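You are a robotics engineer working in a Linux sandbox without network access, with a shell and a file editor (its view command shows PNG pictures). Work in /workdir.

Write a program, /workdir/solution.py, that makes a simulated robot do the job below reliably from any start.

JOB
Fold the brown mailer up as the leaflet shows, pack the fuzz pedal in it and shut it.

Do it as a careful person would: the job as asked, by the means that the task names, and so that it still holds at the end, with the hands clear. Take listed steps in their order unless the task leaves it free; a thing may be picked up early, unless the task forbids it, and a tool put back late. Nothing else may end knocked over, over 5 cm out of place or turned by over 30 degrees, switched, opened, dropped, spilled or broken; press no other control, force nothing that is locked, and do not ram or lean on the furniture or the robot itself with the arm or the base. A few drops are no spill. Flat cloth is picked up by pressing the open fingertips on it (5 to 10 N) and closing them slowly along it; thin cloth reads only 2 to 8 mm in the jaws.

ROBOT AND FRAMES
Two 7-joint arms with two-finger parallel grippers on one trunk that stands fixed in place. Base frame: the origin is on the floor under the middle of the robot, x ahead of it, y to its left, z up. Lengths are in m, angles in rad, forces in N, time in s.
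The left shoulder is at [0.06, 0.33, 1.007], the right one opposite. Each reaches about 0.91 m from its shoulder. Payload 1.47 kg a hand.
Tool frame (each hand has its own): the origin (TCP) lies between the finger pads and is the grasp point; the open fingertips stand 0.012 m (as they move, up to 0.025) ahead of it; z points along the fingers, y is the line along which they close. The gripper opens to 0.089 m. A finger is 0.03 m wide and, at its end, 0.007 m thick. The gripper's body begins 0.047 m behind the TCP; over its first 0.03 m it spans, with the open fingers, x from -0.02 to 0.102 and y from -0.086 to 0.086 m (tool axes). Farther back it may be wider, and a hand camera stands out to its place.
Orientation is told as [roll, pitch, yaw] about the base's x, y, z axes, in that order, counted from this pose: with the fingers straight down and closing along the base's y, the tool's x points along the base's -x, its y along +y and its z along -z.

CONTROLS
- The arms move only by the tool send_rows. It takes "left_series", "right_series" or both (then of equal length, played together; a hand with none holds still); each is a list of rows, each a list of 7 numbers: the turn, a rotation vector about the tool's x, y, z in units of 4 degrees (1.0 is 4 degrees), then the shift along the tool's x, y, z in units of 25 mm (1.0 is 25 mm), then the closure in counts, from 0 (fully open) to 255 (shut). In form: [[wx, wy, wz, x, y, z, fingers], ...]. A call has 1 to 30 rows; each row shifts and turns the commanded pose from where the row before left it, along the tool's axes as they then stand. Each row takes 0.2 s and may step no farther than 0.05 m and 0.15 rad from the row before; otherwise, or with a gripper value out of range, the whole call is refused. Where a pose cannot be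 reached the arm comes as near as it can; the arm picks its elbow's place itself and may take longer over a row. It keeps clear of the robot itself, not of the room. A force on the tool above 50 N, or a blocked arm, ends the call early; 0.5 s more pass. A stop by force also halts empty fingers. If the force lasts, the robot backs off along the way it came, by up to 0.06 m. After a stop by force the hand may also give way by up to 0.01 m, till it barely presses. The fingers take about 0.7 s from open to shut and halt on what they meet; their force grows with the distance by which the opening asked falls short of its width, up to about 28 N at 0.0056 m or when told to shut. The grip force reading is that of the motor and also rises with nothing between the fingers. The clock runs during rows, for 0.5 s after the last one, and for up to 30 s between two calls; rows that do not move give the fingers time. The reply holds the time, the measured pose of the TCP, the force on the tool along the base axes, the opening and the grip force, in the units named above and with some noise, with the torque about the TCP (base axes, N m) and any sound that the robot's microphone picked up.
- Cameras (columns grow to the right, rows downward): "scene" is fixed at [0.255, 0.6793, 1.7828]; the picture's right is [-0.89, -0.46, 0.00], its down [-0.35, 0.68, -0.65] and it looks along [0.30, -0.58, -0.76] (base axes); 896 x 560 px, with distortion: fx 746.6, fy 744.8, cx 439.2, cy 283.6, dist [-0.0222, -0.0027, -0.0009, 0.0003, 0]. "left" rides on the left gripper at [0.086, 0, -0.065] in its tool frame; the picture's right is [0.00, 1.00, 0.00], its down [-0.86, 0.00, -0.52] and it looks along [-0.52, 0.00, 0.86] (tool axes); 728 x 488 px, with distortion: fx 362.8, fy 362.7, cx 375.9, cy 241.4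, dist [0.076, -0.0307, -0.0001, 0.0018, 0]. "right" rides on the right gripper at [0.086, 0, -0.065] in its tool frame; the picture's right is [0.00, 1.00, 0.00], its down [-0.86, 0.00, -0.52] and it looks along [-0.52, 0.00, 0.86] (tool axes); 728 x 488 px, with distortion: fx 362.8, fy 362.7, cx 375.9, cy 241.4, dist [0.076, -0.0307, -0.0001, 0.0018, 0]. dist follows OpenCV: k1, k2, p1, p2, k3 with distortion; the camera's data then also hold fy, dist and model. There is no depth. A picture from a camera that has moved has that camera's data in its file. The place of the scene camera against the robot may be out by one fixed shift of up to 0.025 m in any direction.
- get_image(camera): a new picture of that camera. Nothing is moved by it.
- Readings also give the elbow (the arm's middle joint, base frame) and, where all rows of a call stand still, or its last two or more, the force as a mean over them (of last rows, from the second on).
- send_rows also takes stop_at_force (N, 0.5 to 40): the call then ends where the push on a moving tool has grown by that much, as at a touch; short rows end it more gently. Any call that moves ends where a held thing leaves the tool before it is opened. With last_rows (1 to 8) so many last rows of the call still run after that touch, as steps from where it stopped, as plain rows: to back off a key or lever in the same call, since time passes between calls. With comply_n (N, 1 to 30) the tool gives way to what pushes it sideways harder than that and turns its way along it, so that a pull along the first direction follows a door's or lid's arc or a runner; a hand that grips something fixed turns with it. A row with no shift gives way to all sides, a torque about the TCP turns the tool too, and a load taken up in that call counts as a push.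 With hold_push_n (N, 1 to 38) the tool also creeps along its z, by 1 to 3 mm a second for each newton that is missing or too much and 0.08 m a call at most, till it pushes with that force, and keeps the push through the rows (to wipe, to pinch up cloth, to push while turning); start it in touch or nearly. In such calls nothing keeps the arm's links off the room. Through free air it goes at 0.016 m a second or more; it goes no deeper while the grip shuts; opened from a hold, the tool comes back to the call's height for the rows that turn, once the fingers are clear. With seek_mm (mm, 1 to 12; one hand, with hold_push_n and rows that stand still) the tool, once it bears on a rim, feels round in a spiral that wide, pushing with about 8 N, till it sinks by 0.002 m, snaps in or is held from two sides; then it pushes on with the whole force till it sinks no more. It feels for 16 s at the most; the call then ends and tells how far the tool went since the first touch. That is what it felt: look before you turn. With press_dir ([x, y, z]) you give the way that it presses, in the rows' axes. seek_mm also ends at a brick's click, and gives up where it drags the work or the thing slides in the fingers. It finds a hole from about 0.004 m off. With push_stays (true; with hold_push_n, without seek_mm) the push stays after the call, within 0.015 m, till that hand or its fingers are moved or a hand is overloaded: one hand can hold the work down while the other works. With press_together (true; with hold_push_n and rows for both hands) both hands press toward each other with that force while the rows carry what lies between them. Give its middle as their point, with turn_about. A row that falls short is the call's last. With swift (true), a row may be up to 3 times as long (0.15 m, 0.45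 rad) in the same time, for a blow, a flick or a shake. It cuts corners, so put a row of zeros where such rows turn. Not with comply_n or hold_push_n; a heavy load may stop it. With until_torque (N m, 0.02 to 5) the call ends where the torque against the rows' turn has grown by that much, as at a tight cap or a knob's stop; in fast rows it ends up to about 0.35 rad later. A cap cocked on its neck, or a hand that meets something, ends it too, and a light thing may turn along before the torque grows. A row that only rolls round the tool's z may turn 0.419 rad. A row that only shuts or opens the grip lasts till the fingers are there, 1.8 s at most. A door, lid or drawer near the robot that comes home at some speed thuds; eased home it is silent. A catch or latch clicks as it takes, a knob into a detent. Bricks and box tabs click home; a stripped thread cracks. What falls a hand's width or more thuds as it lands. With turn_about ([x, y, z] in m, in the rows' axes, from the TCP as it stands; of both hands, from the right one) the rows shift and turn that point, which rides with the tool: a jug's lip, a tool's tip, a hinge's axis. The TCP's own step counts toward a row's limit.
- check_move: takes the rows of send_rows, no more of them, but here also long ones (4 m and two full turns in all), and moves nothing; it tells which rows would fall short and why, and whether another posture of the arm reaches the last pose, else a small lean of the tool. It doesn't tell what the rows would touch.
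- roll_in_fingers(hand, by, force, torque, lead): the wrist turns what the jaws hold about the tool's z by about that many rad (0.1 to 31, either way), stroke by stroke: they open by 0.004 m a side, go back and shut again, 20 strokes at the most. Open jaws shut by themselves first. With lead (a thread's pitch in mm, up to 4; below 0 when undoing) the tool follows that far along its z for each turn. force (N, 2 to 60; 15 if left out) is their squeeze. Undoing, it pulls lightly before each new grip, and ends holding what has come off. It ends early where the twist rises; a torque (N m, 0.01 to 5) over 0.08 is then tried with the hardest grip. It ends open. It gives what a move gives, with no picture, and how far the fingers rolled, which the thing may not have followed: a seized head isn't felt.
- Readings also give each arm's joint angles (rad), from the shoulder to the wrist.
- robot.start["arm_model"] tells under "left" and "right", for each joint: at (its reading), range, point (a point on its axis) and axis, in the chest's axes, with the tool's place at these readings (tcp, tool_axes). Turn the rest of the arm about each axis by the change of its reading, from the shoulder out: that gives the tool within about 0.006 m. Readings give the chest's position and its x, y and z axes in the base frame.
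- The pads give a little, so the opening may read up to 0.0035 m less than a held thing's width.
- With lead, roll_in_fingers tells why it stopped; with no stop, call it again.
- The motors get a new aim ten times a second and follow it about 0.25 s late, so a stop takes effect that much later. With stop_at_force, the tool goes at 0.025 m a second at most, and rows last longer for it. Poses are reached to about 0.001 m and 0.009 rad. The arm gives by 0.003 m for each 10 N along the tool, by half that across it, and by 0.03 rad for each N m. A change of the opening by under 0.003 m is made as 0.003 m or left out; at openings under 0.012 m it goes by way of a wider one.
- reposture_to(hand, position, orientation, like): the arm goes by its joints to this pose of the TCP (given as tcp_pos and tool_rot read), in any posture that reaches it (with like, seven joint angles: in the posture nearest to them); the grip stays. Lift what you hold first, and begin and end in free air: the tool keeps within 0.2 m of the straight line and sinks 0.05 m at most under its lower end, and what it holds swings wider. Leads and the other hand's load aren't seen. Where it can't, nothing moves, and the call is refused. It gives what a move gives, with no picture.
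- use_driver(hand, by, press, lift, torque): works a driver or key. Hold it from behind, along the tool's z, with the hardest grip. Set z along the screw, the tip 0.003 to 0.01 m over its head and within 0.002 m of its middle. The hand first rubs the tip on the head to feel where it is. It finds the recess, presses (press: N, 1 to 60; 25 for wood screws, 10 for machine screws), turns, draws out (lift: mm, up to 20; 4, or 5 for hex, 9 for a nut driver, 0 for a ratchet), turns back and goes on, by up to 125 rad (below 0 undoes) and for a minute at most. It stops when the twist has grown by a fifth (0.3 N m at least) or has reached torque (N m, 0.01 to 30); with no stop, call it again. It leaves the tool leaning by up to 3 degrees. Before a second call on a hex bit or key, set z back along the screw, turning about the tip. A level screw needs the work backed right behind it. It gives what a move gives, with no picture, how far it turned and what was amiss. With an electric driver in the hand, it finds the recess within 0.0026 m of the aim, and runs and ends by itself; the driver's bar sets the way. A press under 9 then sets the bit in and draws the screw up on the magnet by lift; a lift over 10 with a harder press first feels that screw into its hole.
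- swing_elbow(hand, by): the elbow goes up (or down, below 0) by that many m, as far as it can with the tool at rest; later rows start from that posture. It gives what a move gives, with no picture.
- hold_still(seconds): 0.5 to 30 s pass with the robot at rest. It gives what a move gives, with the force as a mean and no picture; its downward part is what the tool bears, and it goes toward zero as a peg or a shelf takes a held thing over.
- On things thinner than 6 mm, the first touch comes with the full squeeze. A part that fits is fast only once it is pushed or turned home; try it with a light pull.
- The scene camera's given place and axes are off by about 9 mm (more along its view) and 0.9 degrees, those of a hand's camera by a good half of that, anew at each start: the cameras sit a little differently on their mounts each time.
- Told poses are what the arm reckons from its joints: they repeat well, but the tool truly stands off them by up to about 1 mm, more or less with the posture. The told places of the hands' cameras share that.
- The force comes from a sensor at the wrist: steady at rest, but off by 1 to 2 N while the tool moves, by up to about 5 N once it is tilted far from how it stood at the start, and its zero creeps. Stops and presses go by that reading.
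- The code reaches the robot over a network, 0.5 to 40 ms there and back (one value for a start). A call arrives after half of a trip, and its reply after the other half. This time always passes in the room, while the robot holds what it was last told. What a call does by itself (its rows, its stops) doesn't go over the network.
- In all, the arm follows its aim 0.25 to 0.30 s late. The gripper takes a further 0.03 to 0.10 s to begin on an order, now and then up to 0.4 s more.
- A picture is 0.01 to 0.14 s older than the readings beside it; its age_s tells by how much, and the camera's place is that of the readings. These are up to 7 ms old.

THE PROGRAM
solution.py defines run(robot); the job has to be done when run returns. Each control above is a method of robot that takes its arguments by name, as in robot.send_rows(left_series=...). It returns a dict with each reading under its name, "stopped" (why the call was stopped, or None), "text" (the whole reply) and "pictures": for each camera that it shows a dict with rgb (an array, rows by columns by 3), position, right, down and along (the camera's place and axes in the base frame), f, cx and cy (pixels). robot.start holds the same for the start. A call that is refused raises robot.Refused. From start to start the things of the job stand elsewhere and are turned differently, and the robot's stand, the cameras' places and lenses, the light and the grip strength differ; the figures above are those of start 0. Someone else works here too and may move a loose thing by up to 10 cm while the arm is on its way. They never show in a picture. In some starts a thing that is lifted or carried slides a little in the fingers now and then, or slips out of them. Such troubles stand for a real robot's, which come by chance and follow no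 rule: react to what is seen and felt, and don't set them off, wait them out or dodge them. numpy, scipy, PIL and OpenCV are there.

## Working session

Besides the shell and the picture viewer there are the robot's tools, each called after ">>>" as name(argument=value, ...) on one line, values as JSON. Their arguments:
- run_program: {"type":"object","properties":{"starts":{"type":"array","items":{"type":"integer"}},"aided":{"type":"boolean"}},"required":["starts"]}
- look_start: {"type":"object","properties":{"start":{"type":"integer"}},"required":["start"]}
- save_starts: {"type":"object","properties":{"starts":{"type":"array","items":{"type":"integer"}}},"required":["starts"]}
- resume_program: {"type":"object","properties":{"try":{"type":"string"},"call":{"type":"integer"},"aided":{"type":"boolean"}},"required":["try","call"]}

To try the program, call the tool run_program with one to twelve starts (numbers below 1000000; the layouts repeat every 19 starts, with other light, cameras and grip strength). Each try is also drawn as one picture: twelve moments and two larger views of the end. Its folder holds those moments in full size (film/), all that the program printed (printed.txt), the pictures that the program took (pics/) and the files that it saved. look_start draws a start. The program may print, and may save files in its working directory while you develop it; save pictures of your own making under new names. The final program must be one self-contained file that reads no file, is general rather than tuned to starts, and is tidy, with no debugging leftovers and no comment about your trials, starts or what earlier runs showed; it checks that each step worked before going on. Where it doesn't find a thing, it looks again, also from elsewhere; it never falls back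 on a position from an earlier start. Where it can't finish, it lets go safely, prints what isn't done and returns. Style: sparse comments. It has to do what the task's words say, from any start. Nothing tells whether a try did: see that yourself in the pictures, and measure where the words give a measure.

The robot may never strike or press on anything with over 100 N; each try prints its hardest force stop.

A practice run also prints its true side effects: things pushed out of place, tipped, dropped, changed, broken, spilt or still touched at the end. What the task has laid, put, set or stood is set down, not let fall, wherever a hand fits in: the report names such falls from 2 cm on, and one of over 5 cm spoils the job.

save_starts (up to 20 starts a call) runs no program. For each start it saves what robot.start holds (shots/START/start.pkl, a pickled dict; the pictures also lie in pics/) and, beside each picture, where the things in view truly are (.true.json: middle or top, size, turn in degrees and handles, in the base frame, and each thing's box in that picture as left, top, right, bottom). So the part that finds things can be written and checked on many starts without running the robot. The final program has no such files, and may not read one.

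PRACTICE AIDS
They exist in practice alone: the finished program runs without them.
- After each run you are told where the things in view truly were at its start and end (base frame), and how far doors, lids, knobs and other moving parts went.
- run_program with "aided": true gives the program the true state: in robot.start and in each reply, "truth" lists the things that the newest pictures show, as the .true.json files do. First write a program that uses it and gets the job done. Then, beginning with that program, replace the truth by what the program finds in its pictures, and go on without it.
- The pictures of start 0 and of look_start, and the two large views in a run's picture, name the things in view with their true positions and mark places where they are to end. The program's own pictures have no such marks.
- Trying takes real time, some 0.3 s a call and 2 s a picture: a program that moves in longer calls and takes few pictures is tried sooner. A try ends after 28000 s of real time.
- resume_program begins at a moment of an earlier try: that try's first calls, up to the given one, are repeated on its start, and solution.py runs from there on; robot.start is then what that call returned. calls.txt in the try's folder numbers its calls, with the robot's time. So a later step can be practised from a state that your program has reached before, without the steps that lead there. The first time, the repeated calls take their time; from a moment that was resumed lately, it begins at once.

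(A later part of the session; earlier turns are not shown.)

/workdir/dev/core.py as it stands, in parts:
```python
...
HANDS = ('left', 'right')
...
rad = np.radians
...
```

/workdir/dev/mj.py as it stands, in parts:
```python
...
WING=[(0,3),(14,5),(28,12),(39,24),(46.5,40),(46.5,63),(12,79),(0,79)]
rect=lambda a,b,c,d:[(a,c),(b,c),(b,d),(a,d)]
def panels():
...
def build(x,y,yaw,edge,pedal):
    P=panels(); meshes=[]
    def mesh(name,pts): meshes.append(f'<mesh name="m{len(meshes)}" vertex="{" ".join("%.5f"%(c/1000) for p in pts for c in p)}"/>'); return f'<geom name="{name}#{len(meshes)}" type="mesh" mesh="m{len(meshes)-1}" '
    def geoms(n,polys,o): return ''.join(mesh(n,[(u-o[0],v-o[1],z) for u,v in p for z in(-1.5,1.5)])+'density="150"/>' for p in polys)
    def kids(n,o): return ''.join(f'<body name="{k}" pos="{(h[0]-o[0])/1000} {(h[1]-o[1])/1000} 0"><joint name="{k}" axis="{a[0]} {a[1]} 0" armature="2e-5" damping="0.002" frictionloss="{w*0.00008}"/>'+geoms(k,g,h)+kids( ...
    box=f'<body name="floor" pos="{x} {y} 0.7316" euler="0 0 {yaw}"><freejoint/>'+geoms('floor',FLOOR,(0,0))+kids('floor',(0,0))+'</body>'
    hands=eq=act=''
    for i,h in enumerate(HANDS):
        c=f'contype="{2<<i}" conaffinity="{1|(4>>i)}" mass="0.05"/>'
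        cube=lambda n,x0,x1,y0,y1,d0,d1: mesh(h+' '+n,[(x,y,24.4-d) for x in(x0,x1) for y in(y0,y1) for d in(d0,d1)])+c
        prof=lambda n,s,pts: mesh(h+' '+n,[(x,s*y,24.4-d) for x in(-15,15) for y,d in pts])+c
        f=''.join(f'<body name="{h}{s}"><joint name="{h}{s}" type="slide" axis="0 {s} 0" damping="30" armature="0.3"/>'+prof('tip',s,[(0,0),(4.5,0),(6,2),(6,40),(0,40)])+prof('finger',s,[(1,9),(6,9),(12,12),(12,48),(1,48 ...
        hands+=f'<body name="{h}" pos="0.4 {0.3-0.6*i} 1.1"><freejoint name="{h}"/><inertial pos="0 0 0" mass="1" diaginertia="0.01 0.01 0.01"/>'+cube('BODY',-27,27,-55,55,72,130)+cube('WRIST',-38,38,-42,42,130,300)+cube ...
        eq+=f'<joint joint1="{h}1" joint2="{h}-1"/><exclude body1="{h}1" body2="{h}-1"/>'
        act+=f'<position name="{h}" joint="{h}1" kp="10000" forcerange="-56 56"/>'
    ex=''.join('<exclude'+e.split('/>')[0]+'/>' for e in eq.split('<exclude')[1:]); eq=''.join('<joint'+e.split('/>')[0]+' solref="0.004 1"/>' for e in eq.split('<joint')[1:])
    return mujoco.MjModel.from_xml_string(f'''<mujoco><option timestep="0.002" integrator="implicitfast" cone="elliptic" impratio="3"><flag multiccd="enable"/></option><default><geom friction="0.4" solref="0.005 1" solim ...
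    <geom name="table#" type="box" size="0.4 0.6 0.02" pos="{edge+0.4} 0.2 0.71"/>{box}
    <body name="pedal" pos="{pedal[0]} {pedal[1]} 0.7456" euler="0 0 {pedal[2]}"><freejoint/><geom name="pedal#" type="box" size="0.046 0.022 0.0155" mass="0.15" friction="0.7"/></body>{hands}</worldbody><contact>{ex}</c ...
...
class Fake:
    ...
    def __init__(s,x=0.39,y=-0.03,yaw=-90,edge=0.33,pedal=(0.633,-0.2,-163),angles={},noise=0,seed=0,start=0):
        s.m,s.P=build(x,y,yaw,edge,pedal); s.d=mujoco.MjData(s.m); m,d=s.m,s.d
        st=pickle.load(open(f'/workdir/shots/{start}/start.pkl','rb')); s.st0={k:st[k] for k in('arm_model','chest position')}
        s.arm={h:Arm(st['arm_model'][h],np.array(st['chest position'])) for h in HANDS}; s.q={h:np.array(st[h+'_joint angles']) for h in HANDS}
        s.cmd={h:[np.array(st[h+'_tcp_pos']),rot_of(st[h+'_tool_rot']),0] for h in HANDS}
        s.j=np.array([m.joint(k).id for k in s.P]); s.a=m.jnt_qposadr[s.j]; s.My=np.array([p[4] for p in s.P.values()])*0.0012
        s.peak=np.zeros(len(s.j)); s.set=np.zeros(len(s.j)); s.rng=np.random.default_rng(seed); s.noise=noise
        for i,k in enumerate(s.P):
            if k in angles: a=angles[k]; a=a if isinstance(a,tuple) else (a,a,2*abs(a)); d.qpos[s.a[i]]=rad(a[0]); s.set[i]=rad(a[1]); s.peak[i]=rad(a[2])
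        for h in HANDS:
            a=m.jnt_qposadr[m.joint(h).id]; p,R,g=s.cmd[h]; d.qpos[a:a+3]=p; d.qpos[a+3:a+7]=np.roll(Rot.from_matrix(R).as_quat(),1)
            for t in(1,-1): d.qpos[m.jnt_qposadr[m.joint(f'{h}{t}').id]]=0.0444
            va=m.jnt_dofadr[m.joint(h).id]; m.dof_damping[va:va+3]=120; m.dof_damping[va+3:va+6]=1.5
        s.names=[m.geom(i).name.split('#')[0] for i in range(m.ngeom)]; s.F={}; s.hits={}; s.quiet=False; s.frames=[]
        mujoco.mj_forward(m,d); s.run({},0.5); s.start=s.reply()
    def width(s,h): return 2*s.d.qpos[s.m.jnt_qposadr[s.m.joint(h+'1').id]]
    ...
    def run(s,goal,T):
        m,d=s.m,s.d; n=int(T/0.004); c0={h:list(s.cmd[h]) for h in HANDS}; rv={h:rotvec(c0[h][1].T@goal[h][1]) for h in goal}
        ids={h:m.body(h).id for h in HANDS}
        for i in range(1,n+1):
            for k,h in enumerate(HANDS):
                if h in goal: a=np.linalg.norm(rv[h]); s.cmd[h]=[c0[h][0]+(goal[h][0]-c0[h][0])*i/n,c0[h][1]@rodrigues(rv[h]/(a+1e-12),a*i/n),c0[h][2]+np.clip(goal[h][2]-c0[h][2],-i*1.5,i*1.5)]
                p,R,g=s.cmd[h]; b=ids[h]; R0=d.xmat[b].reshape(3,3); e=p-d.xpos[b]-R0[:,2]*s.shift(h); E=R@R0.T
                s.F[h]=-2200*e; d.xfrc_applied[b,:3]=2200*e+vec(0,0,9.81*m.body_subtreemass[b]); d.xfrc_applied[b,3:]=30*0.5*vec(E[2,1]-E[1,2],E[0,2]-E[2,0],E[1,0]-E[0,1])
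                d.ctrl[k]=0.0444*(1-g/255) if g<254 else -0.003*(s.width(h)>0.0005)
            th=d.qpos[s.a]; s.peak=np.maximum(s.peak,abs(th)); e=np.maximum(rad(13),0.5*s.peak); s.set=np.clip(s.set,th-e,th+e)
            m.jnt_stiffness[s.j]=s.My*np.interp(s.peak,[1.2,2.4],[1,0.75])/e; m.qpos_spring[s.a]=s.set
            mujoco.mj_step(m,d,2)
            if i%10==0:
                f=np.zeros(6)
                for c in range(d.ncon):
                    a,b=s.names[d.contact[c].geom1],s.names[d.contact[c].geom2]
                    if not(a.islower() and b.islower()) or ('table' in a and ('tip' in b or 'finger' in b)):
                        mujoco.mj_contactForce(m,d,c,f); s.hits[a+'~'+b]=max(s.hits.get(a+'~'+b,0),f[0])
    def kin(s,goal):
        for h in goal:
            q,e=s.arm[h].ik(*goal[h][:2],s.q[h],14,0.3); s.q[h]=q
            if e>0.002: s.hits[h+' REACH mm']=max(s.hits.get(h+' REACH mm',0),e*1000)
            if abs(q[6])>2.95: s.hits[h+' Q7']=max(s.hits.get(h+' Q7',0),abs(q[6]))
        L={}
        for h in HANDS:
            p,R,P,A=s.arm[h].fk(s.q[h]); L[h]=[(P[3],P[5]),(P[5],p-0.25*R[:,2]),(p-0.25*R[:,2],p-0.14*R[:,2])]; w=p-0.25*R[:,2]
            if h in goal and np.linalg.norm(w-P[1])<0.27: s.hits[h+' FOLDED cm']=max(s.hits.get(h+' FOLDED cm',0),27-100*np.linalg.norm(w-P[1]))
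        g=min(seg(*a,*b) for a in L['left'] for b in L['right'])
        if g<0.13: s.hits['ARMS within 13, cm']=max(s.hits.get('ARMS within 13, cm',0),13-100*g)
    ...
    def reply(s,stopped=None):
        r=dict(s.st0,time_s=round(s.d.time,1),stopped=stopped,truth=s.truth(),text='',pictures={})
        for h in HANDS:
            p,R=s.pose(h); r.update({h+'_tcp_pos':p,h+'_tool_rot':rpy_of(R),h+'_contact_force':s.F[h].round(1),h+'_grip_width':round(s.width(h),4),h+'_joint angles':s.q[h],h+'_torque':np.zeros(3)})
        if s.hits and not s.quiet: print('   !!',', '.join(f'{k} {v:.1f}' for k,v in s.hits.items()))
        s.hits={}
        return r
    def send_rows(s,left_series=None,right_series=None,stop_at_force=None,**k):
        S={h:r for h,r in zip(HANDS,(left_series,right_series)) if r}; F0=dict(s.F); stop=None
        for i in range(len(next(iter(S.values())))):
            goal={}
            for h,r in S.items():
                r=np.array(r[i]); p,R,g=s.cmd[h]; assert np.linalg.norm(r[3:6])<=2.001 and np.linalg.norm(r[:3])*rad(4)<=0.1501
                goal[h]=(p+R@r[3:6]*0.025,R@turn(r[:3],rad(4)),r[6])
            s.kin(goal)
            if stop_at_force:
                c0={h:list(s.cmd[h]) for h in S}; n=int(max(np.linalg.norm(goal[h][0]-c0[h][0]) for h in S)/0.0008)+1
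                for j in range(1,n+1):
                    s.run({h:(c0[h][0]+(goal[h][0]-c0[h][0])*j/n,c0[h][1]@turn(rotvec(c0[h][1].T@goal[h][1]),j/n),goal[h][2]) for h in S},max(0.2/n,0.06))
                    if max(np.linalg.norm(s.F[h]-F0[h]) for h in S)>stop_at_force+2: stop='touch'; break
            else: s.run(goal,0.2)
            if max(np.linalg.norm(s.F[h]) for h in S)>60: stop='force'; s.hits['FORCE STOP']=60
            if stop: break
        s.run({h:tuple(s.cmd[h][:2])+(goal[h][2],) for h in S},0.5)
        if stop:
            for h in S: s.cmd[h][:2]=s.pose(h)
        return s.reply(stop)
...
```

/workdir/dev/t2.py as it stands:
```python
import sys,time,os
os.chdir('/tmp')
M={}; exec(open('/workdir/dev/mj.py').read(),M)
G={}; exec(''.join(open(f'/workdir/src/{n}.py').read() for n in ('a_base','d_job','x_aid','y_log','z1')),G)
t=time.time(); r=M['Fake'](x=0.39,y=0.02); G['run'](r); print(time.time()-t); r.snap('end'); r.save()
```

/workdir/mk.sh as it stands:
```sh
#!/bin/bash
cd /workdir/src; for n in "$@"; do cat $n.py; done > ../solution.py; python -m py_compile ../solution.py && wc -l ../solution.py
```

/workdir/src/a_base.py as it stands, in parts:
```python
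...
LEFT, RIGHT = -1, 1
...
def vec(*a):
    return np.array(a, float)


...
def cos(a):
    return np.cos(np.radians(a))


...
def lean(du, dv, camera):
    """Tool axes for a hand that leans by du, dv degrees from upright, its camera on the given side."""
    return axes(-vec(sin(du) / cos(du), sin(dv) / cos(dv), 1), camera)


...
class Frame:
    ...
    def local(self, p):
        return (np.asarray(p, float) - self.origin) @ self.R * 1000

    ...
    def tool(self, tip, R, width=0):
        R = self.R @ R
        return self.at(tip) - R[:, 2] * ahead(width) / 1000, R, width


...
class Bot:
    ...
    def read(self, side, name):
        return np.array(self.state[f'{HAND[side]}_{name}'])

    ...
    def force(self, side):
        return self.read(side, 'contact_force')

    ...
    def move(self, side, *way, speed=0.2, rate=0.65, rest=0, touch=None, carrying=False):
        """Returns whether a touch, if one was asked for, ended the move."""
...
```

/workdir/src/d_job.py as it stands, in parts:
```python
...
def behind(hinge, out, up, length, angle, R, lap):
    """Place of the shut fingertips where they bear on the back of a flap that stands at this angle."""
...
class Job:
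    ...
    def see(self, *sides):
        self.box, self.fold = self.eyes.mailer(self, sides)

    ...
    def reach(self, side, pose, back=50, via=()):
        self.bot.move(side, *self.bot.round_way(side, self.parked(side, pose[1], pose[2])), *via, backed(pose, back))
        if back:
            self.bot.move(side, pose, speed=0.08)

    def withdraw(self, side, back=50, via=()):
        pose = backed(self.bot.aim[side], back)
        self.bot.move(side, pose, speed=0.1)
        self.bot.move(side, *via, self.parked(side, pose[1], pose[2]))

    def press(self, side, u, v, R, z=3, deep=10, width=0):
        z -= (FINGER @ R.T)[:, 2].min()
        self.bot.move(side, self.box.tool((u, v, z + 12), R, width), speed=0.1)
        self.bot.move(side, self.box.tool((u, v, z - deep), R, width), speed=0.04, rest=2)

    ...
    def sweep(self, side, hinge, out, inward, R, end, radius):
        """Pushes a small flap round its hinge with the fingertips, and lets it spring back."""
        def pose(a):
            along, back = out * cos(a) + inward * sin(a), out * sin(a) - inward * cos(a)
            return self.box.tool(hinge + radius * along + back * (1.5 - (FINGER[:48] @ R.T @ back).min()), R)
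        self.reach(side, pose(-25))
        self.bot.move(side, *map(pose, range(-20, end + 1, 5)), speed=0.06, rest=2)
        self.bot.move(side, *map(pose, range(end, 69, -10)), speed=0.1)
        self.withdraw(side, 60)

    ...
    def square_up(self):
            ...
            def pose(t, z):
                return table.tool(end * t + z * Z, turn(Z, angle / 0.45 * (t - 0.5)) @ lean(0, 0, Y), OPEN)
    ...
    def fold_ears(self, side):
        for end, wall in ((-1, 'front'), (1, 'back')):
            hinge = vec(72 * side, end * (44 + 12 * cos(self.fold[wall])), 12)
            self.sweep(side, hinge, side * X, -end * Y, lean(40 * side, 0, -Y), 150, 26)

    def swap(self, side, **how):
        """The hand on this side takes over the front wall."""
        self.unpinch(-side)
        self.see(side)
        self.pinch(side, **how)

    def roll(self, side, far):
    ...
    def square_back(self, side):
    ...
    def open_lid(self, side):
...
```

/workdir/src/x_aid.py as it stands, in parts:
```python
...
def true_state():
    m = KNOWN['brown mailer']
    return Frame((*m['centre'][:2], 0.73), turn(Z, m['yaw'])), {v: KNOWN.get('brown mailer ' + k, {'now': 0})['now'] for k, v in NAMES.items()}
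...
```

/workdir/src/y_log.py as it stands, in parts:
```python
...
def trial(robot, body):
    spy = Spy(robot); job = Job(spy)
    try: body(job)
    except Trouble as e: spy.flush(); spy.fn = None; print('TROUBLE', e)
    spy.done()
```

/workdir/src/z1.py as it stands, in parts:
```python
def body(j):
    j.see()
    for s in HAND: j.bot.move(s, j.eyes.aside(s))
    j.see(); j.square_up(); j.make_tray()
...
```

```bash
cd /workdir; python - <<'E'
s=open('dev/mj.py').read()
s=s.replace('impratio="3">','impratio="3" noslip_iterations="2">').replace("if abs(q[6])>2.95:","if abs(q[6])>4.5:").replace("<0.27:","<0.225:").replace("27-100*np","22.5-100*np")
s=s.replace("stop='touch'","stop='stopped in row %d: as much as was asked'%(i+1)")
# latch
s=s.replace("            mujoco.mj_step(m,d,2)\n","""            if i%10==0:
                for w in (0,1):
                    if th[w]>rad(87) and any(th[s.ix[n+' inner wall']]+th[s.ix[n+' wall top']]>rad(170) for n in HANDS): s.lock.add(w)
                for n in HANDS:
                    if th[s.ix[n+' inner wall']]+th[s.ix[n+' wall top']]>rad(172) and th[s.ix[n+' outer wall']]>rad(80): s.lock|={s.ix[n+k] for k in (' inner wall',' wall top',' outer wall')}
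            for w in s.lock: m.jnt_stiffness[s.j[w]]=2; m.qpos_spring[s.a[w]]=np.pi/2
            mujoco.mj_step(m,d,2)
""").replace("s.peak=np.zeros(len(s.j));","s.lock=set(); s.ix={k:i for i,k in enumerate(s.P)}; s.peak=np.zeros(len(s.j));")
s=s.replace("print('   !!',', '.join(f'{k} {v:.1f}' for k,v in s.hits.items()))","r['text']='!! '+', '.join(f'{k} {v:.1f}' for k,v in s.hits.items())")
s=s.replace('friction="0.4" solref','friction="0.4" solref').replace("""prof('tip',s,[(0,0),(4.5,0),(6,2),(6,40),(0,40)])+""","""prof('tip',s,[(0.6,0),(4.5,0),(6,2),(6,40),(0.6,40)])+prof('tip',s,[(0,0.8),(2,0.8),(2,40),(0,40)]).replace('mass','friction="1.2" mass')+""")
open('dev/mj.py','w').write(s)
s=open('src/d_job.py').read()
s=s.replace("""end * (44 + 12 * cos(self.fold[wall])), 12)""","""end * (44 + 15 * cos(self.fold[wall])), 15)""").replace("lean(40 * side, 0, -Y), 150, 26)","lean(52 * side, 0, -Y), 150, 27)")
s=s.replace("def press(self, side, u, v, R, z=3, deep=10","def press(self, side, u, v, R, z=3, deep=8")
open('src/d_job.py','w').write(s)
E
python dev/t2.py 2>&1 | tail -70
```

```text
1-1 see: [1]@390,20,732/-90 | F q7
Traceback (most recent call last):
  File "/workdir/dev/t2.py", line 5, in <module>
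    t=time.time(); r=M['Fake'](x=0.39,y=0.02); G['run'](r); print(time.time()-t); r.snap('end'); r.save()
                                               ~~~~~~~~^^^
  File "<string>", line 526, in run
  File "<string>", line 519, in trial
  File "<string>", line 524, in body
  File "<string>", line 187, in move
  File "<string>", line 498, in call
  File "<string>", line 124, in send_rows
  File "<string>", line 67, in run
TypeError: ufunc 'divide' not supported for the input types, and the inputs could not be safely coerced to any supported types according to the casting rule ''safe''
```

```bash
cd /workdir; sed -i 's/for n in HANDS:\n//' dev/mj.py; python - <<'E'
s=open('dev/mj.py').read()
s=s.replace("""                for n in HANDS:
                    if th[s.ix[n+' inner wall']]+th[s.ix[n+' wall top']]>rad(172) and th[s.ix[n+' outer wall']]>rad(80): s.lock|={s.ix[n+k] for k in (' inner wall',' wall top',' outer wall')}""","""                for z in HANDS:
                    if th[s.ix[z+' inner wall']]+th[s.ix[z+' wall top']]>rad(172) and th[s.ix[z+' outer wall']]>rad(80): s.lock|={s.ix[z+k] for k in (' inner wall',' wall top',' outer wall')}""")
open('dev/mj.py','w').write(s)
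E
python dev/t2.py 2>&1 | tail -70
```

```text
1-1 see: [1]@390,20,732/-90 | F q7
2-3 -:  | F l0 r0 q7 l-3.0..-3.0 r-2.7..-2.7
4-4 see:  | F q7
5-20 crease_back: [12]B84,@433,20,780/-91 [13]B40,@400,21,761/-92 [16]@398,22,760/-92 [19]@387,22,732/-92 | F l15 r9 q7 l-0.4..0.2 r0.1..4.1
21-35 fold_front: [31]F133,@391,19,732/-88 [32]F142 [33]F77 | F l16 r6 q7 l-4.1..-3.1 r1.5..4.1
36-45 fold_back: [42]B139,L11,@386,16,732/-90 [43]F70,B69,L-0,@383,14,732/-91 | F l15 r1 q7 l-4.2..-4.0 r1.6..2.0
46-53 bring_in: [51]@382,15,734/-90 [52]@381,16,738/-90 [53]@436,24,740/-88 | F r0 l0 q7 r2.1..2.8 l-4.1..-2.8
54-67 fold_ears: [54]@435,24,743/-88 [56]F79,lF24,@448,14,756/-108,<!! left inner wall~left BODY 21.0, left outer wall~left LINK 2.6, left front ear~left LINK 21.7, left inner wall~left BOX 15.3, left wall top~left BODY 2.0, left outer wa> [57]lF33,<!! left front ear~left BODY 5.9, left front ear~left LINK 10.0> [58]F73,lF20,@447,18,747/-103,<!! left front ear~left LINK 8.2> [59]F66,@434,36,745/-88 [60]@432,37,750/-88 [61]@430,38,755/-87 [62]@429,39,758/-86 [63]B88,lB8,@419,24,756/-81,<!! left inner wall~left CAM 1.5, left back ear~left LINK 3.7, left inner wall~left BODY 8.2, left wall top~left BODY 16.4, left back ear~left BODY 16.8> [64]@418,16,757/-82,<!! left back ear~left BODY 14.0, left back ear~left LINK 1.2, left wall top~left BODY 11.6> [65]lO-7,@424,28,761/-81,<!! left back ear~left BODY 17.4, left back ear~left LINK 2.7, left wall top~left BODY 11.6, left inner wall~left CAM 1.1, left inner wall~left BODY 7.5> [66]B68,lB-0,lO-1,rT7,@426,27,763/-83,<!! left back ear~left LINK 0.1, left inner wall~left BODY 4.7, left inner wall~left CAM 0.4> [67]@428,26,763/-84 | F l22 q7 l-4.4..-2.9
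68-75 swap: [68]rT0,@433,25,732/-85 [70]<!! right Q7 4.7> [72]F74 [75]@432,24,734/-85 | F r0 l0 q7 r2.8..4.7 l-0.1..0.9
76-90 fold_ears: [76]F66,@427,22,745/-86,<!! right Q7 4.6> [77]@425,19,754/-88 [78]@425,20,747/-86,<!! right inner wall~right BODY 2.4, right front ear~right LINK 1.4> [79]@436,39,744/-63,<!! right inner wall~right BODY 4.8, right front ear~right LINK 0.0> [80]@438,37,745/-63,<!! right front ear~right LINK 10.4> [81]@434,31,744/-68,<!! right front ear~right LINK 10.9> [82]@430,26,744/-72 [83]@428,24,744/-74 [84]@427,23,744/-76 [85]B55,@429,30,744/-70 [86]B70,@424,24,744/-78,<!! right inner wall~right BODY 4.1> [87]<!! right inner wall~right BODY 3.9> [88]@422,23,745/-80,<!! right inner wall~right BODY 3.3> | F r12 q7 r-1.5..2.0
91-105 roll: [92]@420,22,745/-82 [93]F45,B64,@417,24,757/-83 [94]@415,31,756/-82 [95]F64,B72,rT7,rI8,@416,28,745/-84 [96]rT60,rI27,@420,23,747/-82 [97]F84,rT29,rI14,@424,23,746/-83 | F r14 l17 q7 r-1.0..0.6 l-0.1..1.3
TROUBLE the right wall is not rolled over
32.60345506668091
```

```bash
cd /workdir; python - <<'E'
s=open('dev/mj.py').read()
s=s.replace(' noslip_iterations="2"','').replace("""prof('tip',s,[(0.6,0),(4.5,0),(6,2),(6,40),(0.6,40)])+prof('tip',s,[(0,0.8),(2,0.8),(2,40),(0,40)]).replace('mass','friction="1.2" mass')+""","""prof('tip',s,[(0,0),(4.5,0),(6,2),(6,40),(0,40)])+""")
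s=s.replace("    return mujoco.MjModel","    eq+=''.join(f'<weld name=\"{h} {k}\" body1=\"{h}\" body2=\"{k}\" active=\"false\" solref=\"0.004 1\" solimp=\"0.995 0.999 0.001\" torquescale=\"0.05\"/>' for h in HANDS for k in GRIPPED)\n    return mujoco.MjModel").replace("rect=lambda","GRIPPED=('front wall','tuck flap','pedal')\nrect=lambda")
s=s.replace("            if i%10==0:\n                f=np.zeros(6)\n","""            if i%10==0:
                f=np.zeros(6)
                for h in HANDS:
                    for k in GRIPPED:
                        e=m.equality(h+' '+k).id; kb=m.body(k).id
                        on={m.geom_bodyid[c.geom1]+m.geom_bodyid[c.geom2]-kb for c in d.contact[:d.ncon] if kb in(m.geom_bodyid[c.geom1],m.geom_bodyid[c.geom2])}
                        if s.cmd[h][2]<254: d.eq_active[e]=0
                        elif not d.eq_active[e] and {m.body(h+'1').id,m.body(h+'-1').id}<=on and abs(s.width(h)-(0.044 if k=='pedal' else 0.003))<0.0008:
                            A,B=d.body(h),d.body(k); RA=A.xmat.reshape(3,3); RB=B.xmat.reshape(3,3)
                            m.eq_data[e,:3]=RB.T@(A.xpos-B.xpos); m.eq_data[e,3:6]=0; m.eq_data[e,6:10]=np.roll(Rot.from_matrix(RA.T@RB).as_quat(),1); d.eq_active[e]=1
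""")
open('dev/mj.py','w').write(s)
E
python dev/t2.py 2>&1 | tail -n +7
```

```text
46-53 bring_in: [48]<!! right REACH mm 4.1> [53]@440,20,732/-90,<!! right REACH mm 3.3> | F r1 l0 q7 r1.7..1.9 l-4.1..-2.8
54-67 fold_ears: [56]lF114,@439,18,732/-90 [57]lF144 [58]lF75,@440,20,732/-90 [62]@440,18,732/-91,<!! left lid wing~left LINK 3.7> [63]lB106,<!! left lid wing~left LINK 1.3> [64]B60,lB137 [65]B67,lB71,@440,20,732/-90 | F l3 q7 l-4.4..-2.9
68-75 swap: [68]<!! right REACH mm 2.3> | F r0 l0 q7 r1.7..1.9 l-0.1..0.9
76-90 fold_ears: [79]rF114,@439,22,732/-90 [80]rF144 [81]rF75 [85]<!! right lid wing~right LINK 4.7> [86]rB106,<!! right lid wing~right LINK 2.2> [87]B58,rB138 [88]B67,rB72 | F r3 q7 r-4.3..-1.9
91-105 roll: [93]F62,@440,22,753/-90 [95]F69,rO11,rT7,rI6,@440,20,733/-90 [96]rO52,@439,19,735/-90 [97]F90,rF87 [98]rB89,rO88,@440,20,732/-90 [99]rT40 [101]rT75,rI59 [102]rI102 [103]rI95 [104]rI87 | F r3 l2 q7 r-4.1..-2.2 l-0.1..1.2
106-113 swap:  | F l0 r0 q7 l1.2..1.8 r0.2..1.5
114-129 roll: [117]@440,18,748/-90 [119]lO11,lT7,lI6,@440,20,733/-90 [120]lF86,lO50,@440,22,735/-90 [122]lB89,lO88 [123]lT40,@440,19,732/-90 [125]lT75,lI59 [126]lI102 [127]lI96 [128]lI87 | F l3 r2 q7 l-4.1..-1.1 r0.9..1.3
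130-136 square_back: [133]L43 [134]L22 | F l1 q7 l0.1..1.8
137-143 open_lid: [140]B56,L-23 [141]L-2 | F l1 q7 l-3.2..-2.0
39.16391110420227
```

```bash
cd /workdir; python - <<'E'
s=open('src/d_job.py').read()
s=s.replace("return self.box.tool(hinge + radius * along + back","r = radius + np.interp(a, [30, 80], [7, 0])\n            return self.box.tool(hinge + r * along + back").replace("pose(-25))","pose(-20))").replace("range(-20, end + 1, 5)","range(-15, end + 1, 5)")
open('src/d_job.py','w').write(s)
E
cat > src/z2.py <<'E'
def body(j):
    j.see(); j.bot.aim[RIGHT] = (*j.bot.aim[RIGHT][:2], 0); j.bot.aim[LEFT] = (*j.bot.aim[LEFT][:2], 0)
    j.fold_ears(LEFT); j.swap(LEFT); j.fold_ears(RIGHT); j.roll(RIGHT, 194); j.swap(RIGHT); j.roll(LEFT, 77); j.square_back(LEFT); j.open_lid(LEFT); j.see()
def run(robot): trial(robot, body)
E
./mk.sh a_base d_job x_aid y_log z2
```

```text
526 ../solution.py
```

>>> resume_program(try="032_start0", call=66, aided=true)

```text
start 0: the program ran to its end; ended at 364 s after 92 calls; force stops 0; side effects: pedal mailer front is still touched; picture: runs/033_start0/film.png
truly, at the start (base frame, m): brown mailer middle [0.492, -0.023, 0.732], turned -104.0 degrees; fuzz pedal middle [0.633, -0.2, 0.745], turned -163.0 degrees; brown mailer inside top [0.496, -0.024, 0.733], turned -104.0 degrees; brown mailer left front ear middle [0.447, 0.083, 0.732], turned to -0.0 degrees (shut 90.0, open 0.0); brown mailer left outer wall middle [0.518, 0.077, 0.732], turned to -0.0 degrees (shut 90.0, open 0.0); brown mailer left wall top middle [0.525, 0.107, 0.732], turned to -0.0 degrees (shut 90.0, open 0.0); brown mailer left inner wall middle [0.533, 0.136, 0.732], turned to 0.0 degrees (shut 90.0, open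 0.0); brown mailer front wall middle [0.423, -0.005, 0.732], turned to -0.0 degrees (shut 90.0, open 0.0); brown mailer left back ear middle [0.583, 0.048, 0.732], turned to 0.0 degrees (shut 90.0, open 0.0); black piano key middle [0.447, 0.286, 0.744], turned -88.0 degrees; brown mailer back wall middle [0.562, -0.041, 0.732], turned to -0.1 degrees (shut 90.0, open 0.0); brown mailer right inner wall middle [0.452, -0.182, 0.732], turned to 0.0 degrees (shut 90.0, open 0.0); brown mailer right wall top middle [0.459, -0.153, 0.732], turned to -0.0 degrees (shut 90.0, open 0.0); brown mailer right front ear middle [0.402, -0.094, 0.732], turned to -0.0 degrees (shut 90.0, open 0.0); brown mailer left lid wing middle [0.65, 0.024, 0.732], turned to -0.0 degrees (shut 90.0, open 0.0); brown mailer right outer wall middle [0.467, -0.123, 0.732], turned to -0.0 degrees (shut 90.0, open 0.0)
truly, at the end (base frame, m): brown mailer middle [0.441, 0.019, 0.732], turned -90.0 degrees; fuzz pedal middle [0.633, -0.2, 0.745], turned -163.0 degrees; brown mailer inside top [0.445, 0.019, 0.733], turned -90.0 degrees; brown mailer right front ear middle [0.416, -0.053, 0.758], turned to 89.3 degrees (shut 90.0, open 0.0); brown mailer front wall middle [0.397, 0.019, 0.759], turned to 89.6 degrees (shut 90.0, open 0.0); brown mailer right wall top middle [0.441, -0.053, 0.787], turned to 79.9 degrees (shut 90.0, open 0.0); brown mailer right inner wall middle [0.441, -0.05, 0.761], turned to 99.3 degrees (shut 90.0, open 0.0); brown mailer right outer wall middle [0.441, -0.057, 0.759], turned to 89.5 degrees (shut 90.0, open 0.0); brown mailer right back ear middle [0.487, -0.053, 0.763], turned to 89.0 degrees (shut 90.0, open 0.0); brown mailer back wall middle [0.502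, 0.019, 0.753], turned to 50.7 degrees (shut 90.0, open 0.0); brown mailer left front ear middle [0.415, 0.092, 0.758], turned to 89.3 degrees (shut 90.0, open 0.0); brown mailer left inner wall middle [0.441, 0.088, 0.761], turned to 99.5 degrees (shut 90.0, open 0.0); brown mailer left wall top middle [0.441, 0.092, 0.787], turned to 79.6 degrees (shut 90.0, open 0.0); brown mailer left outer wall middle [0.441, 0.095, 0.759], turned to 89.5 degrees (shut 90.0, open 0.0); brown mailer left back ear middle [0.487, 0.092, 0.763], turned to 89.0 degrees (shut 90.0, open 0.0); brown mailer lid middle [0.548, 0.02, 0.805], turned to -2.9 degrees (shut 90.0, open 0.0)
truly, parts that move: brown mailer left front ear turns from 90 (shut) to 0 (open) degrees: -0 at the start, -15.7 to 146.4 on the way, 89.3 at the end; brown mailer left outer wall turns from 90 (shut) to 0 (open) degrees: -0 at the start, -0.1 to 90.5 on the way, 89.5 at the end; brown mailer left wall top turns from 90 (shut) to 0 (open) degrees: -0 at the start, -0 to 98.9 on the way, 79.6 at the end; brown mailer left inner wall turns from 90 (shut) to 0 (open) degrees: 0 at the start, 0 to 109 on the way, 99.5 at the end; brown mailer front wall turns from 90 (shut) to 0 (open) degrees: -0 at the start, -0 to 142.3 on the way, 89.6 at the end; brown mailer left back ear turns from 90 (shut) to 0 (open) degrees: 0 at the start, -3.2 to 145.8 on the way, 89 at the end; brown mailer back wall turns from 90 (shut) to 0 (open) degrees: -0.1 at the start, -0.1 to 137.2 on the way, 50.7 at the end; brown mailer right inner wall turns from 90 (shut) to 0 (open) degrees: 0 at the start, 0 to 109.3 on the way, 99.3 at the end
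1-1 see: [1]F74,B66,@441,19,732/-90 | F q7
2-15 fold_ears: [4]lF127 [5]lF146 [6]lF76 [11]B72,lB125 [12]B63,lB146 [13]lB77 | F l3 q7 l-2.9..-2.3
16-23 swap:  | F r1 l1 q7 r0.2..1.6 l1.1..1.8
24-38 fold_ears: [27]rF126 [28]rF150 [29]rF79 [34]B72,rB122,@442,21,732/-89 [35]B65,rB144 [36]rB75 | F r3 q7 r-3.1..-2.1
39-53 roll: [39]@442,19,732/-90 [41]F66,@441,21,753/-90 [43]F74,rO12,rT7,rI6,@442,20,732/-89 [44]rO53 [45]F90,rF86 [46]rB90,rO90 [47]rT41,rI12 [49]rT99,rI33 [50]rT71,rI109 [51]rT77,rI102 | F r5 l1 q7 r-2.8..-1.7 l1.6..1.7
54-61 swap:  | F l1 r1 q7 l1.7..2.0 r0.3..1.5
62-77 roll: [65]@441,18,747/-90 [67]lO12,lT8,lI7,@441,18,732/-90 [68]lF85,lO54 [70]lB90,lO90 [71]lT41 [73]lT99,lI33 [74]lT71,lI109 [75]lI102 [76]lT78 | F l6 r2 q7 l-2.6..-0.5 r0.9..1.2
78-84 square_back: [81]B91,L9 [82]L2 | F l1 q7 l0.5..2.1
85-91 open_lid: [88]B50,L-15 [89]L-3 | F l1 q7 l-2.0..-1.3
92-92 see:  | F q7
```

```bash
cd /workdir; sed -n '148,152p' runs/033_start0/calls.txt; cat > src/z2.py <<'E'
def T(j, *keys):
    a = true_state()[1]; print('   ', ' '.join(f'{k}={a[k]:.1f}' for k in keys), np.round(j.bot.force(LEFT), 1), np.round(j.box.local(j.bot.pose(LEFT)[0]), 1), j.bot.state['text'].split('\n')[-1][:100])
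def body(j):
    j.see(); j.bot.aim[RIGHT] = (*j.bot.aim[RIGHT][:2], 0); j.bot.aim[LEFT] = (*j.bot.aim[LEFT][:2], 0)
    R = lean(-15, -5, -Y); T(j, 'back', 'lT', 'lI', 'lO')
    j.reach(LEFT, j.box.tool((-72, 0, 66), R))
    for z in (59, 56, 54, 52):
        j.bot.move(LEFT, j.box.tool((-72, 0, z), R), speed=0.02, rest=3); T(j, 'back', 'lT', 'lI', 'lO')
    j.bot.move(LEFT, j.box.tool((-72, 0, 70), R), speed=0.02, rest=3); T(j, 'back', 'lT', 'lI', 'lO')
    j.withdraw(LEFT)
    box, R = j.box, lean(-20, -15, -Y)
    def pose(a): return box.tool(behind(vec(-25, 44, 57), -Y, Z, 131, 90 + a, R, 20), R)
    j.reach(LEFT, pose(-20), back=30)
    for a in (5, 15, 25, 35, 45, 55):
        j.bot.move(LEFT, pose(a - 5), pose(a), speed=0.06, rest=3); T(j, 'back', 'lid', 'lT', 'rT')
    j.see()
def run(robot): trial(robot, body)
E
./mk.sh a_base d_job x_aid y_log z2
```

```text
148 338.9 s send_rows
149 340.0 s send_rows
150 341.6 s send_rows
151 348.2 s send_rows
152 351.7 s send_rows
539 ../solution.py
```

>>> resume_program(try="033_start0", call=150, aided=true)

```text
start 0: the program ran to its end; ended at 378 s after 20 calls; force stops 0; side effects: pedal mailer front is still touched; pedal mailer flap is still touched; picture: runs/034_start0/film.png
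truly, at the start (base frame, m): brown mailer middle [0.492, -0.023, 0.732], turned -104.0 degrees; fuzz pedal middle [0.633, -0.2, 0.745], turned -163.0 degrees; brown mailer inside top [0.496, -0.024, 0.733], turned -104.0 degrees; brown mailer left front ear middle [0.447, 0.083, 0.732], turned to -0.0 degrees (shut 90.0, open 0.0); brown mailer left outer wall middle [0.518, 0.077, 0.732], turned to -0.0 degrees (shut 90.0, open 0.0); brown mailer left wall top middle [0.525, 0.107, 0.732], turned to -0.0 degrees (shut 90.0, open 0.0); brown mailer left inner wall middle [0.533, 0.136, 0.732], turned to 0.0 degrees (shut 90.0, open 0.0); brown mailer front wall middle [0.423, -0.005, 0.732], turned to -0.0 degrees (shut 90.0, open 0.0); brown mailer left back ear middle [0.583, 0.048, 0.732], turned to 0.0 degrees (shut 90.0, open 0.0); black piano key middle [0.447, 0.286, 0.744], turned -88.0 degrees; brown mailer back wall middle [0.562, -0.041, 0.732], turned to -0.1 degrees (shut 90.0, open 0.0); brown mailer right inner wall middle [0.452, -0.182, 0.732], turned to 0.0 degrees (shut 90.0, open 0.0); brown mailer right wall top middle [0.459, -0.153, 0.732], turned to -0.0 degrees (shut 90.0, open 0.0); brown mailer right front ear middle [0.402, -0.094, 0.732], turned to -0.0 degrees (shut 90.0, open 0.0); brown mailer left lid wing middle [0.65, 0.024, 0.732], turned to -0.0 degrees (shut 90.0, open 0.0); brown mailer right outer wall middle [0.467, -0.123, 0.732], turned to -0.0 degrees (shut 90.0, open 0.0)
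truly, at the end (base frame, m): brown mailer middle [0.441, 0.019, 0.732], turned -90.0 degrees; fuzz pedal middle [0.633, -0.2, 0.745], turned -163.0 degrees; brown mailer inside top [0.445, 0.019, 0.733], turned -90.0 degrees; brown mailer tuck flap middle [0.578, 0.019, 0.852], turned to -3.5 degrees (shut 90.0, open 0.0); brown mailer front wall middle [0.397, 0.019, 0.759], turned to 89.3 degrees (shut 90.0, open 0.0); brown mailer right wall top middle [0.441, -0.054, 0.787], turned to 79.8 degrees (shut 90.0, open 0.0); brown mailer right inner wall middle [0.441, -0.05, 0.761], turned to 99.3 degrees (shut 90.0, open 0.0); brown mailer right outer wall middle [0.441, -0.057, 0.76], turned to 89.5 degrees (shut 90.0, open 0.0); brown mailer right back ear middle [0.47, -0.054, 0.76], turned to 89.3 degrees (shut 90.0, open 0.0); brown mailer lid middle [0.526, 0.019, 0.812], turned to -44.6 degrees (shut 90.0, open 0.0); brown mailer left lid wing middle [0.525, 0.103, 0.812], turned to 0.6 degrees (shut 90.0, open 0.0); brown mailer back wall middle [0.489, 0.019, 0.759], turned to 83.1 degrees (shut 90.0, open 0.0); brown mailer left front ear middle [0.416, 0.092, 0.758], turned to 89.3 degrees (shut 90.0, open 0.0); brown mailer left inner wall middle [0.441, 0.088, 0.761], turned to 94.0 degrees (shut 90.0, open 0.0); brown mailer left wall top middle [0.442, 0.092, 0.787], turned to 85.3 degrees (shut 90.0, open 0.0); brown mailer left outer wall middle [0.441, 0.095, 0.76], turned to 89.5 degrees (shut 90.0, open 0.0)
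truly, parts that move: brown mailer left front ear turns from 90 (shut) to 0 (open) degrees: -0 at the start, -2 to 146.4 on the way, 89.3 at the end; brown mailer left outer wall turns from 90 (shut) to 0 (open) degrees: -0 at the start, -0 to 90.5 on the way, 89.5 at the end; brown mailer left wall top turns from 90 (shut) to 0 (open) degrees: -0 at the start, -0 to 98.9 on the way, 85.3 at the end; brown mailer left inner wall turns from 90 (shut) to 0 (open) degrees: 0 at the start, 0 to 109 on the way, 94 at the end; brown mailer front wall turns from 90 (shut) to 0 (open) degrees: -0 at the start, -0 to 91.4 on the way, 89.3 at the end; brown mailer left back ear turns from 90 (shut) to 0 (open) degrees: 0 at the start, -1.2 to 145.8 on the way, 89.3 at the end; brown mailer back wall turns from 90 (shut) to 0 (open) degrees: -0.1 at the start, -0.1 to 91.4 on the way, 83.1 at the end; brown mailer right inner wall turns from 90 (shut) to 0 (open) degrees: 0 at the start, 0 to 109.3 on the way, 99.3 at the end
    back=91.1 lT=79.5 lI=99.6 lO=89.6 [-0.2  0.3 -0.9] [-199.7    9.9  194.3] chest axes: [[1.0, 0.0001, 0.0], [-0.0001, 1.0, 0.0], [0.0, 0.0, 1.0]]
1-1 see: [1]F90,B91,lF89,lB89,lO90,lT80,lI100,rF89,rB89,rO90,rI99,@441,19,732/-90 | F q7
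2-4 reach:  | F l0 q7 l-1.8..-0.4
    back=90.0 lT=80.5 lI=98.6 lO=89.6 [-0.3  0.7  2.8] [-78.2  -1.7  83.8] heard: click
    back=90.0 lT=80.5 lI=98.6 lO=90.3 [-1.2  1.2  7.2] [-77.4  -1.2  83.5] chest axes: [[1.0, 0.0, 0.0001], [0.0, 1.0, 0.0], [-0.0001, 0.0, 1.0]]
    back=90.0 lT=80.8 lI=98.4 lO=90.4 [-1.   1.2 10.8] [-77.3  -1.2  83.3] chest axes: [[1.0, 0.0, 0.0002], [0.0, 1.0, 0.0], [-0.0002, 0.0, 1.0]]
    back=90.0 lT=85.2 lI=94.0 lO=90.4 [-1.7  2.3 14.4] [-76.9  -1.6  82.8] chest axes: [[1.0, 0.0, 0.0002], [0.0, 1.0, 0.0], [-0.0002, 0.0, 1.0]]
    back=90.0 lT=85.3 lI=94.0 lO=89.5 [-0.3  0.2  0. ] [-78.   -1.7  93.2] chest axes: [[1.0, 0.0, 0.0], [0.0, 1.0, 0.0], [0.0, 0.0, 1.0]]
5-9 -: [5]<heard: click> | F l15 q7 l-1.8..-1.8
10-11 withdraw:  | F l1 q7 l-2.0..-1.8
12-13 reach:  | F l0 q7 l-1.6..-1.6
    back=88.9 lid=-3.7 lT=85.3 rT=0.0 [-0.4 -0.1 -0.2] [-33.3  33.  190.7] chest axes: [[1.0, 0.0, 0.0], [0.0, 1.0, 0.0], [0.0, 0.0, 1.0]]
    back=86.2 lid=-8.9 lT=85.3 rT=0.0 [-1.1  0.4 -0.3] [-33.   53.3 190.6] chest axes: [[1.0, 0.0, 0.0], [0.0, 1.0, 0.0], [0.0, 0.0, 1.0]]
    back=83.7 lid=-14.6 lT=85.3 rT=0.0 [-1.1  0.7  0.3] [-33.2  73.3 185.7] chest axes: [[1.0, 0.0, 0.0], [0.0, 1.0, 0.0], [0.0, 0.0, 1.0]]
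    back=83.2 lid=-23.9 lT=85.3 rT=0.0 [-1.5  0.   0.4] [-33.4  92.2 176.8] chest axes: [[1.0, 0.0, 0.0], [0.0, 1.0, 0.0], [0.0, 0.0, 1.0]]
    back=83.1 lid=-34.2 lT=85.3 rT=0.0 [-1.7  0.5  0.1] [-33.6 109.7 164.8] chest axes: [[1.0, 0.0, 0.0], [0.0, 1.0, 0.0], [0.0, 0.0, 1.0]]
    back=83.1 lid=-44.6 lT=85.3 rT=0.0 [-0.7 -0.2  0.9] [-33.7 124.7 149.6] chest axes: [[1.0, 0.0, 0.0], [0.0, 1.0, 0.0], [0.0, 0.0, 1.0]]
14-19 -: [15]L-9 [16]B84 [17]L-24 [18]L-34 [19]L-45 | F l2 q7 l-1.8..-1.7
20-20 see: [20]rT80 | F q7
```

```bash
cd /workdir; grep -l click runs/*/printed.txt; grep -h click runs/0[23]*/printed.txt | cut -c1-200; cat runs/029_start0/printed.txt | cut -c1-150 | head -14
```

```text
runs/034_start0/printed.txt
    back=90.0 lT=80.5 lI=98.6 lO=89.6 [-0.3  0.7  2.8] [-78.2  -1.7  83.8] heard: click
5-9 -: [5]<heard: click> | F l15 q7 l-1.8..-1.8
[1] start: F=87 B=63 L=4 rW=4 lF=-4 rF=89 rB=89 rO=90 rT=80 rI=99 box=448,-30,735/-90/3 
[2] pressed: F=90 box=448,-30,732/-90/0 lF=-1.4,1.4,4.7 
[5] behind: box=449,-30,732/-90/0 rF=0.0,-0.3,-0.4 
[6] push 75: B=70 L=6 rF=0.2,0.0,-0.4 
[7] push 85: B=84 rF=0.0,-0.3,-0.6 
[8] push 95: B=90 rF=0.1,-0.4,-0.6 
[9] push 105: B=91 L=17 T=3 box=448,-31,733/-90/1 rF=1.4,0.2,-0.9 
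[10] push 115: L=26 T=8 lW=-5 box=446,-32,733/-92/2 rF=4.5,-0.3,1.1 
[11] released: L=10 lW=-1 box=448,-30,732/-90/0 rF=0.0,-0.3,-0.6 
[12] again: L=26 lW=-5 box=446,-31,733/-91/2 rF=4.8,-0.3,1.1 
[13] push 10,130: T=2 lW=-1 box=447,-31,732/-91/0 rF=1.4,0.1,1.0 
[14] push 25,105: B=90 L=31 box=449,-29,731/-90/0 rF=-0.3,-3.7,4.0 
[15] push 15,95: lW=-8 box=448,-29,731/-90/0 rF=8.6,-2.6,16.2 
[16] push 20,80: F=89 L=33 T=6 box=448,-29,731/-91/0 rF=9.7,-3.5,20.6 
```

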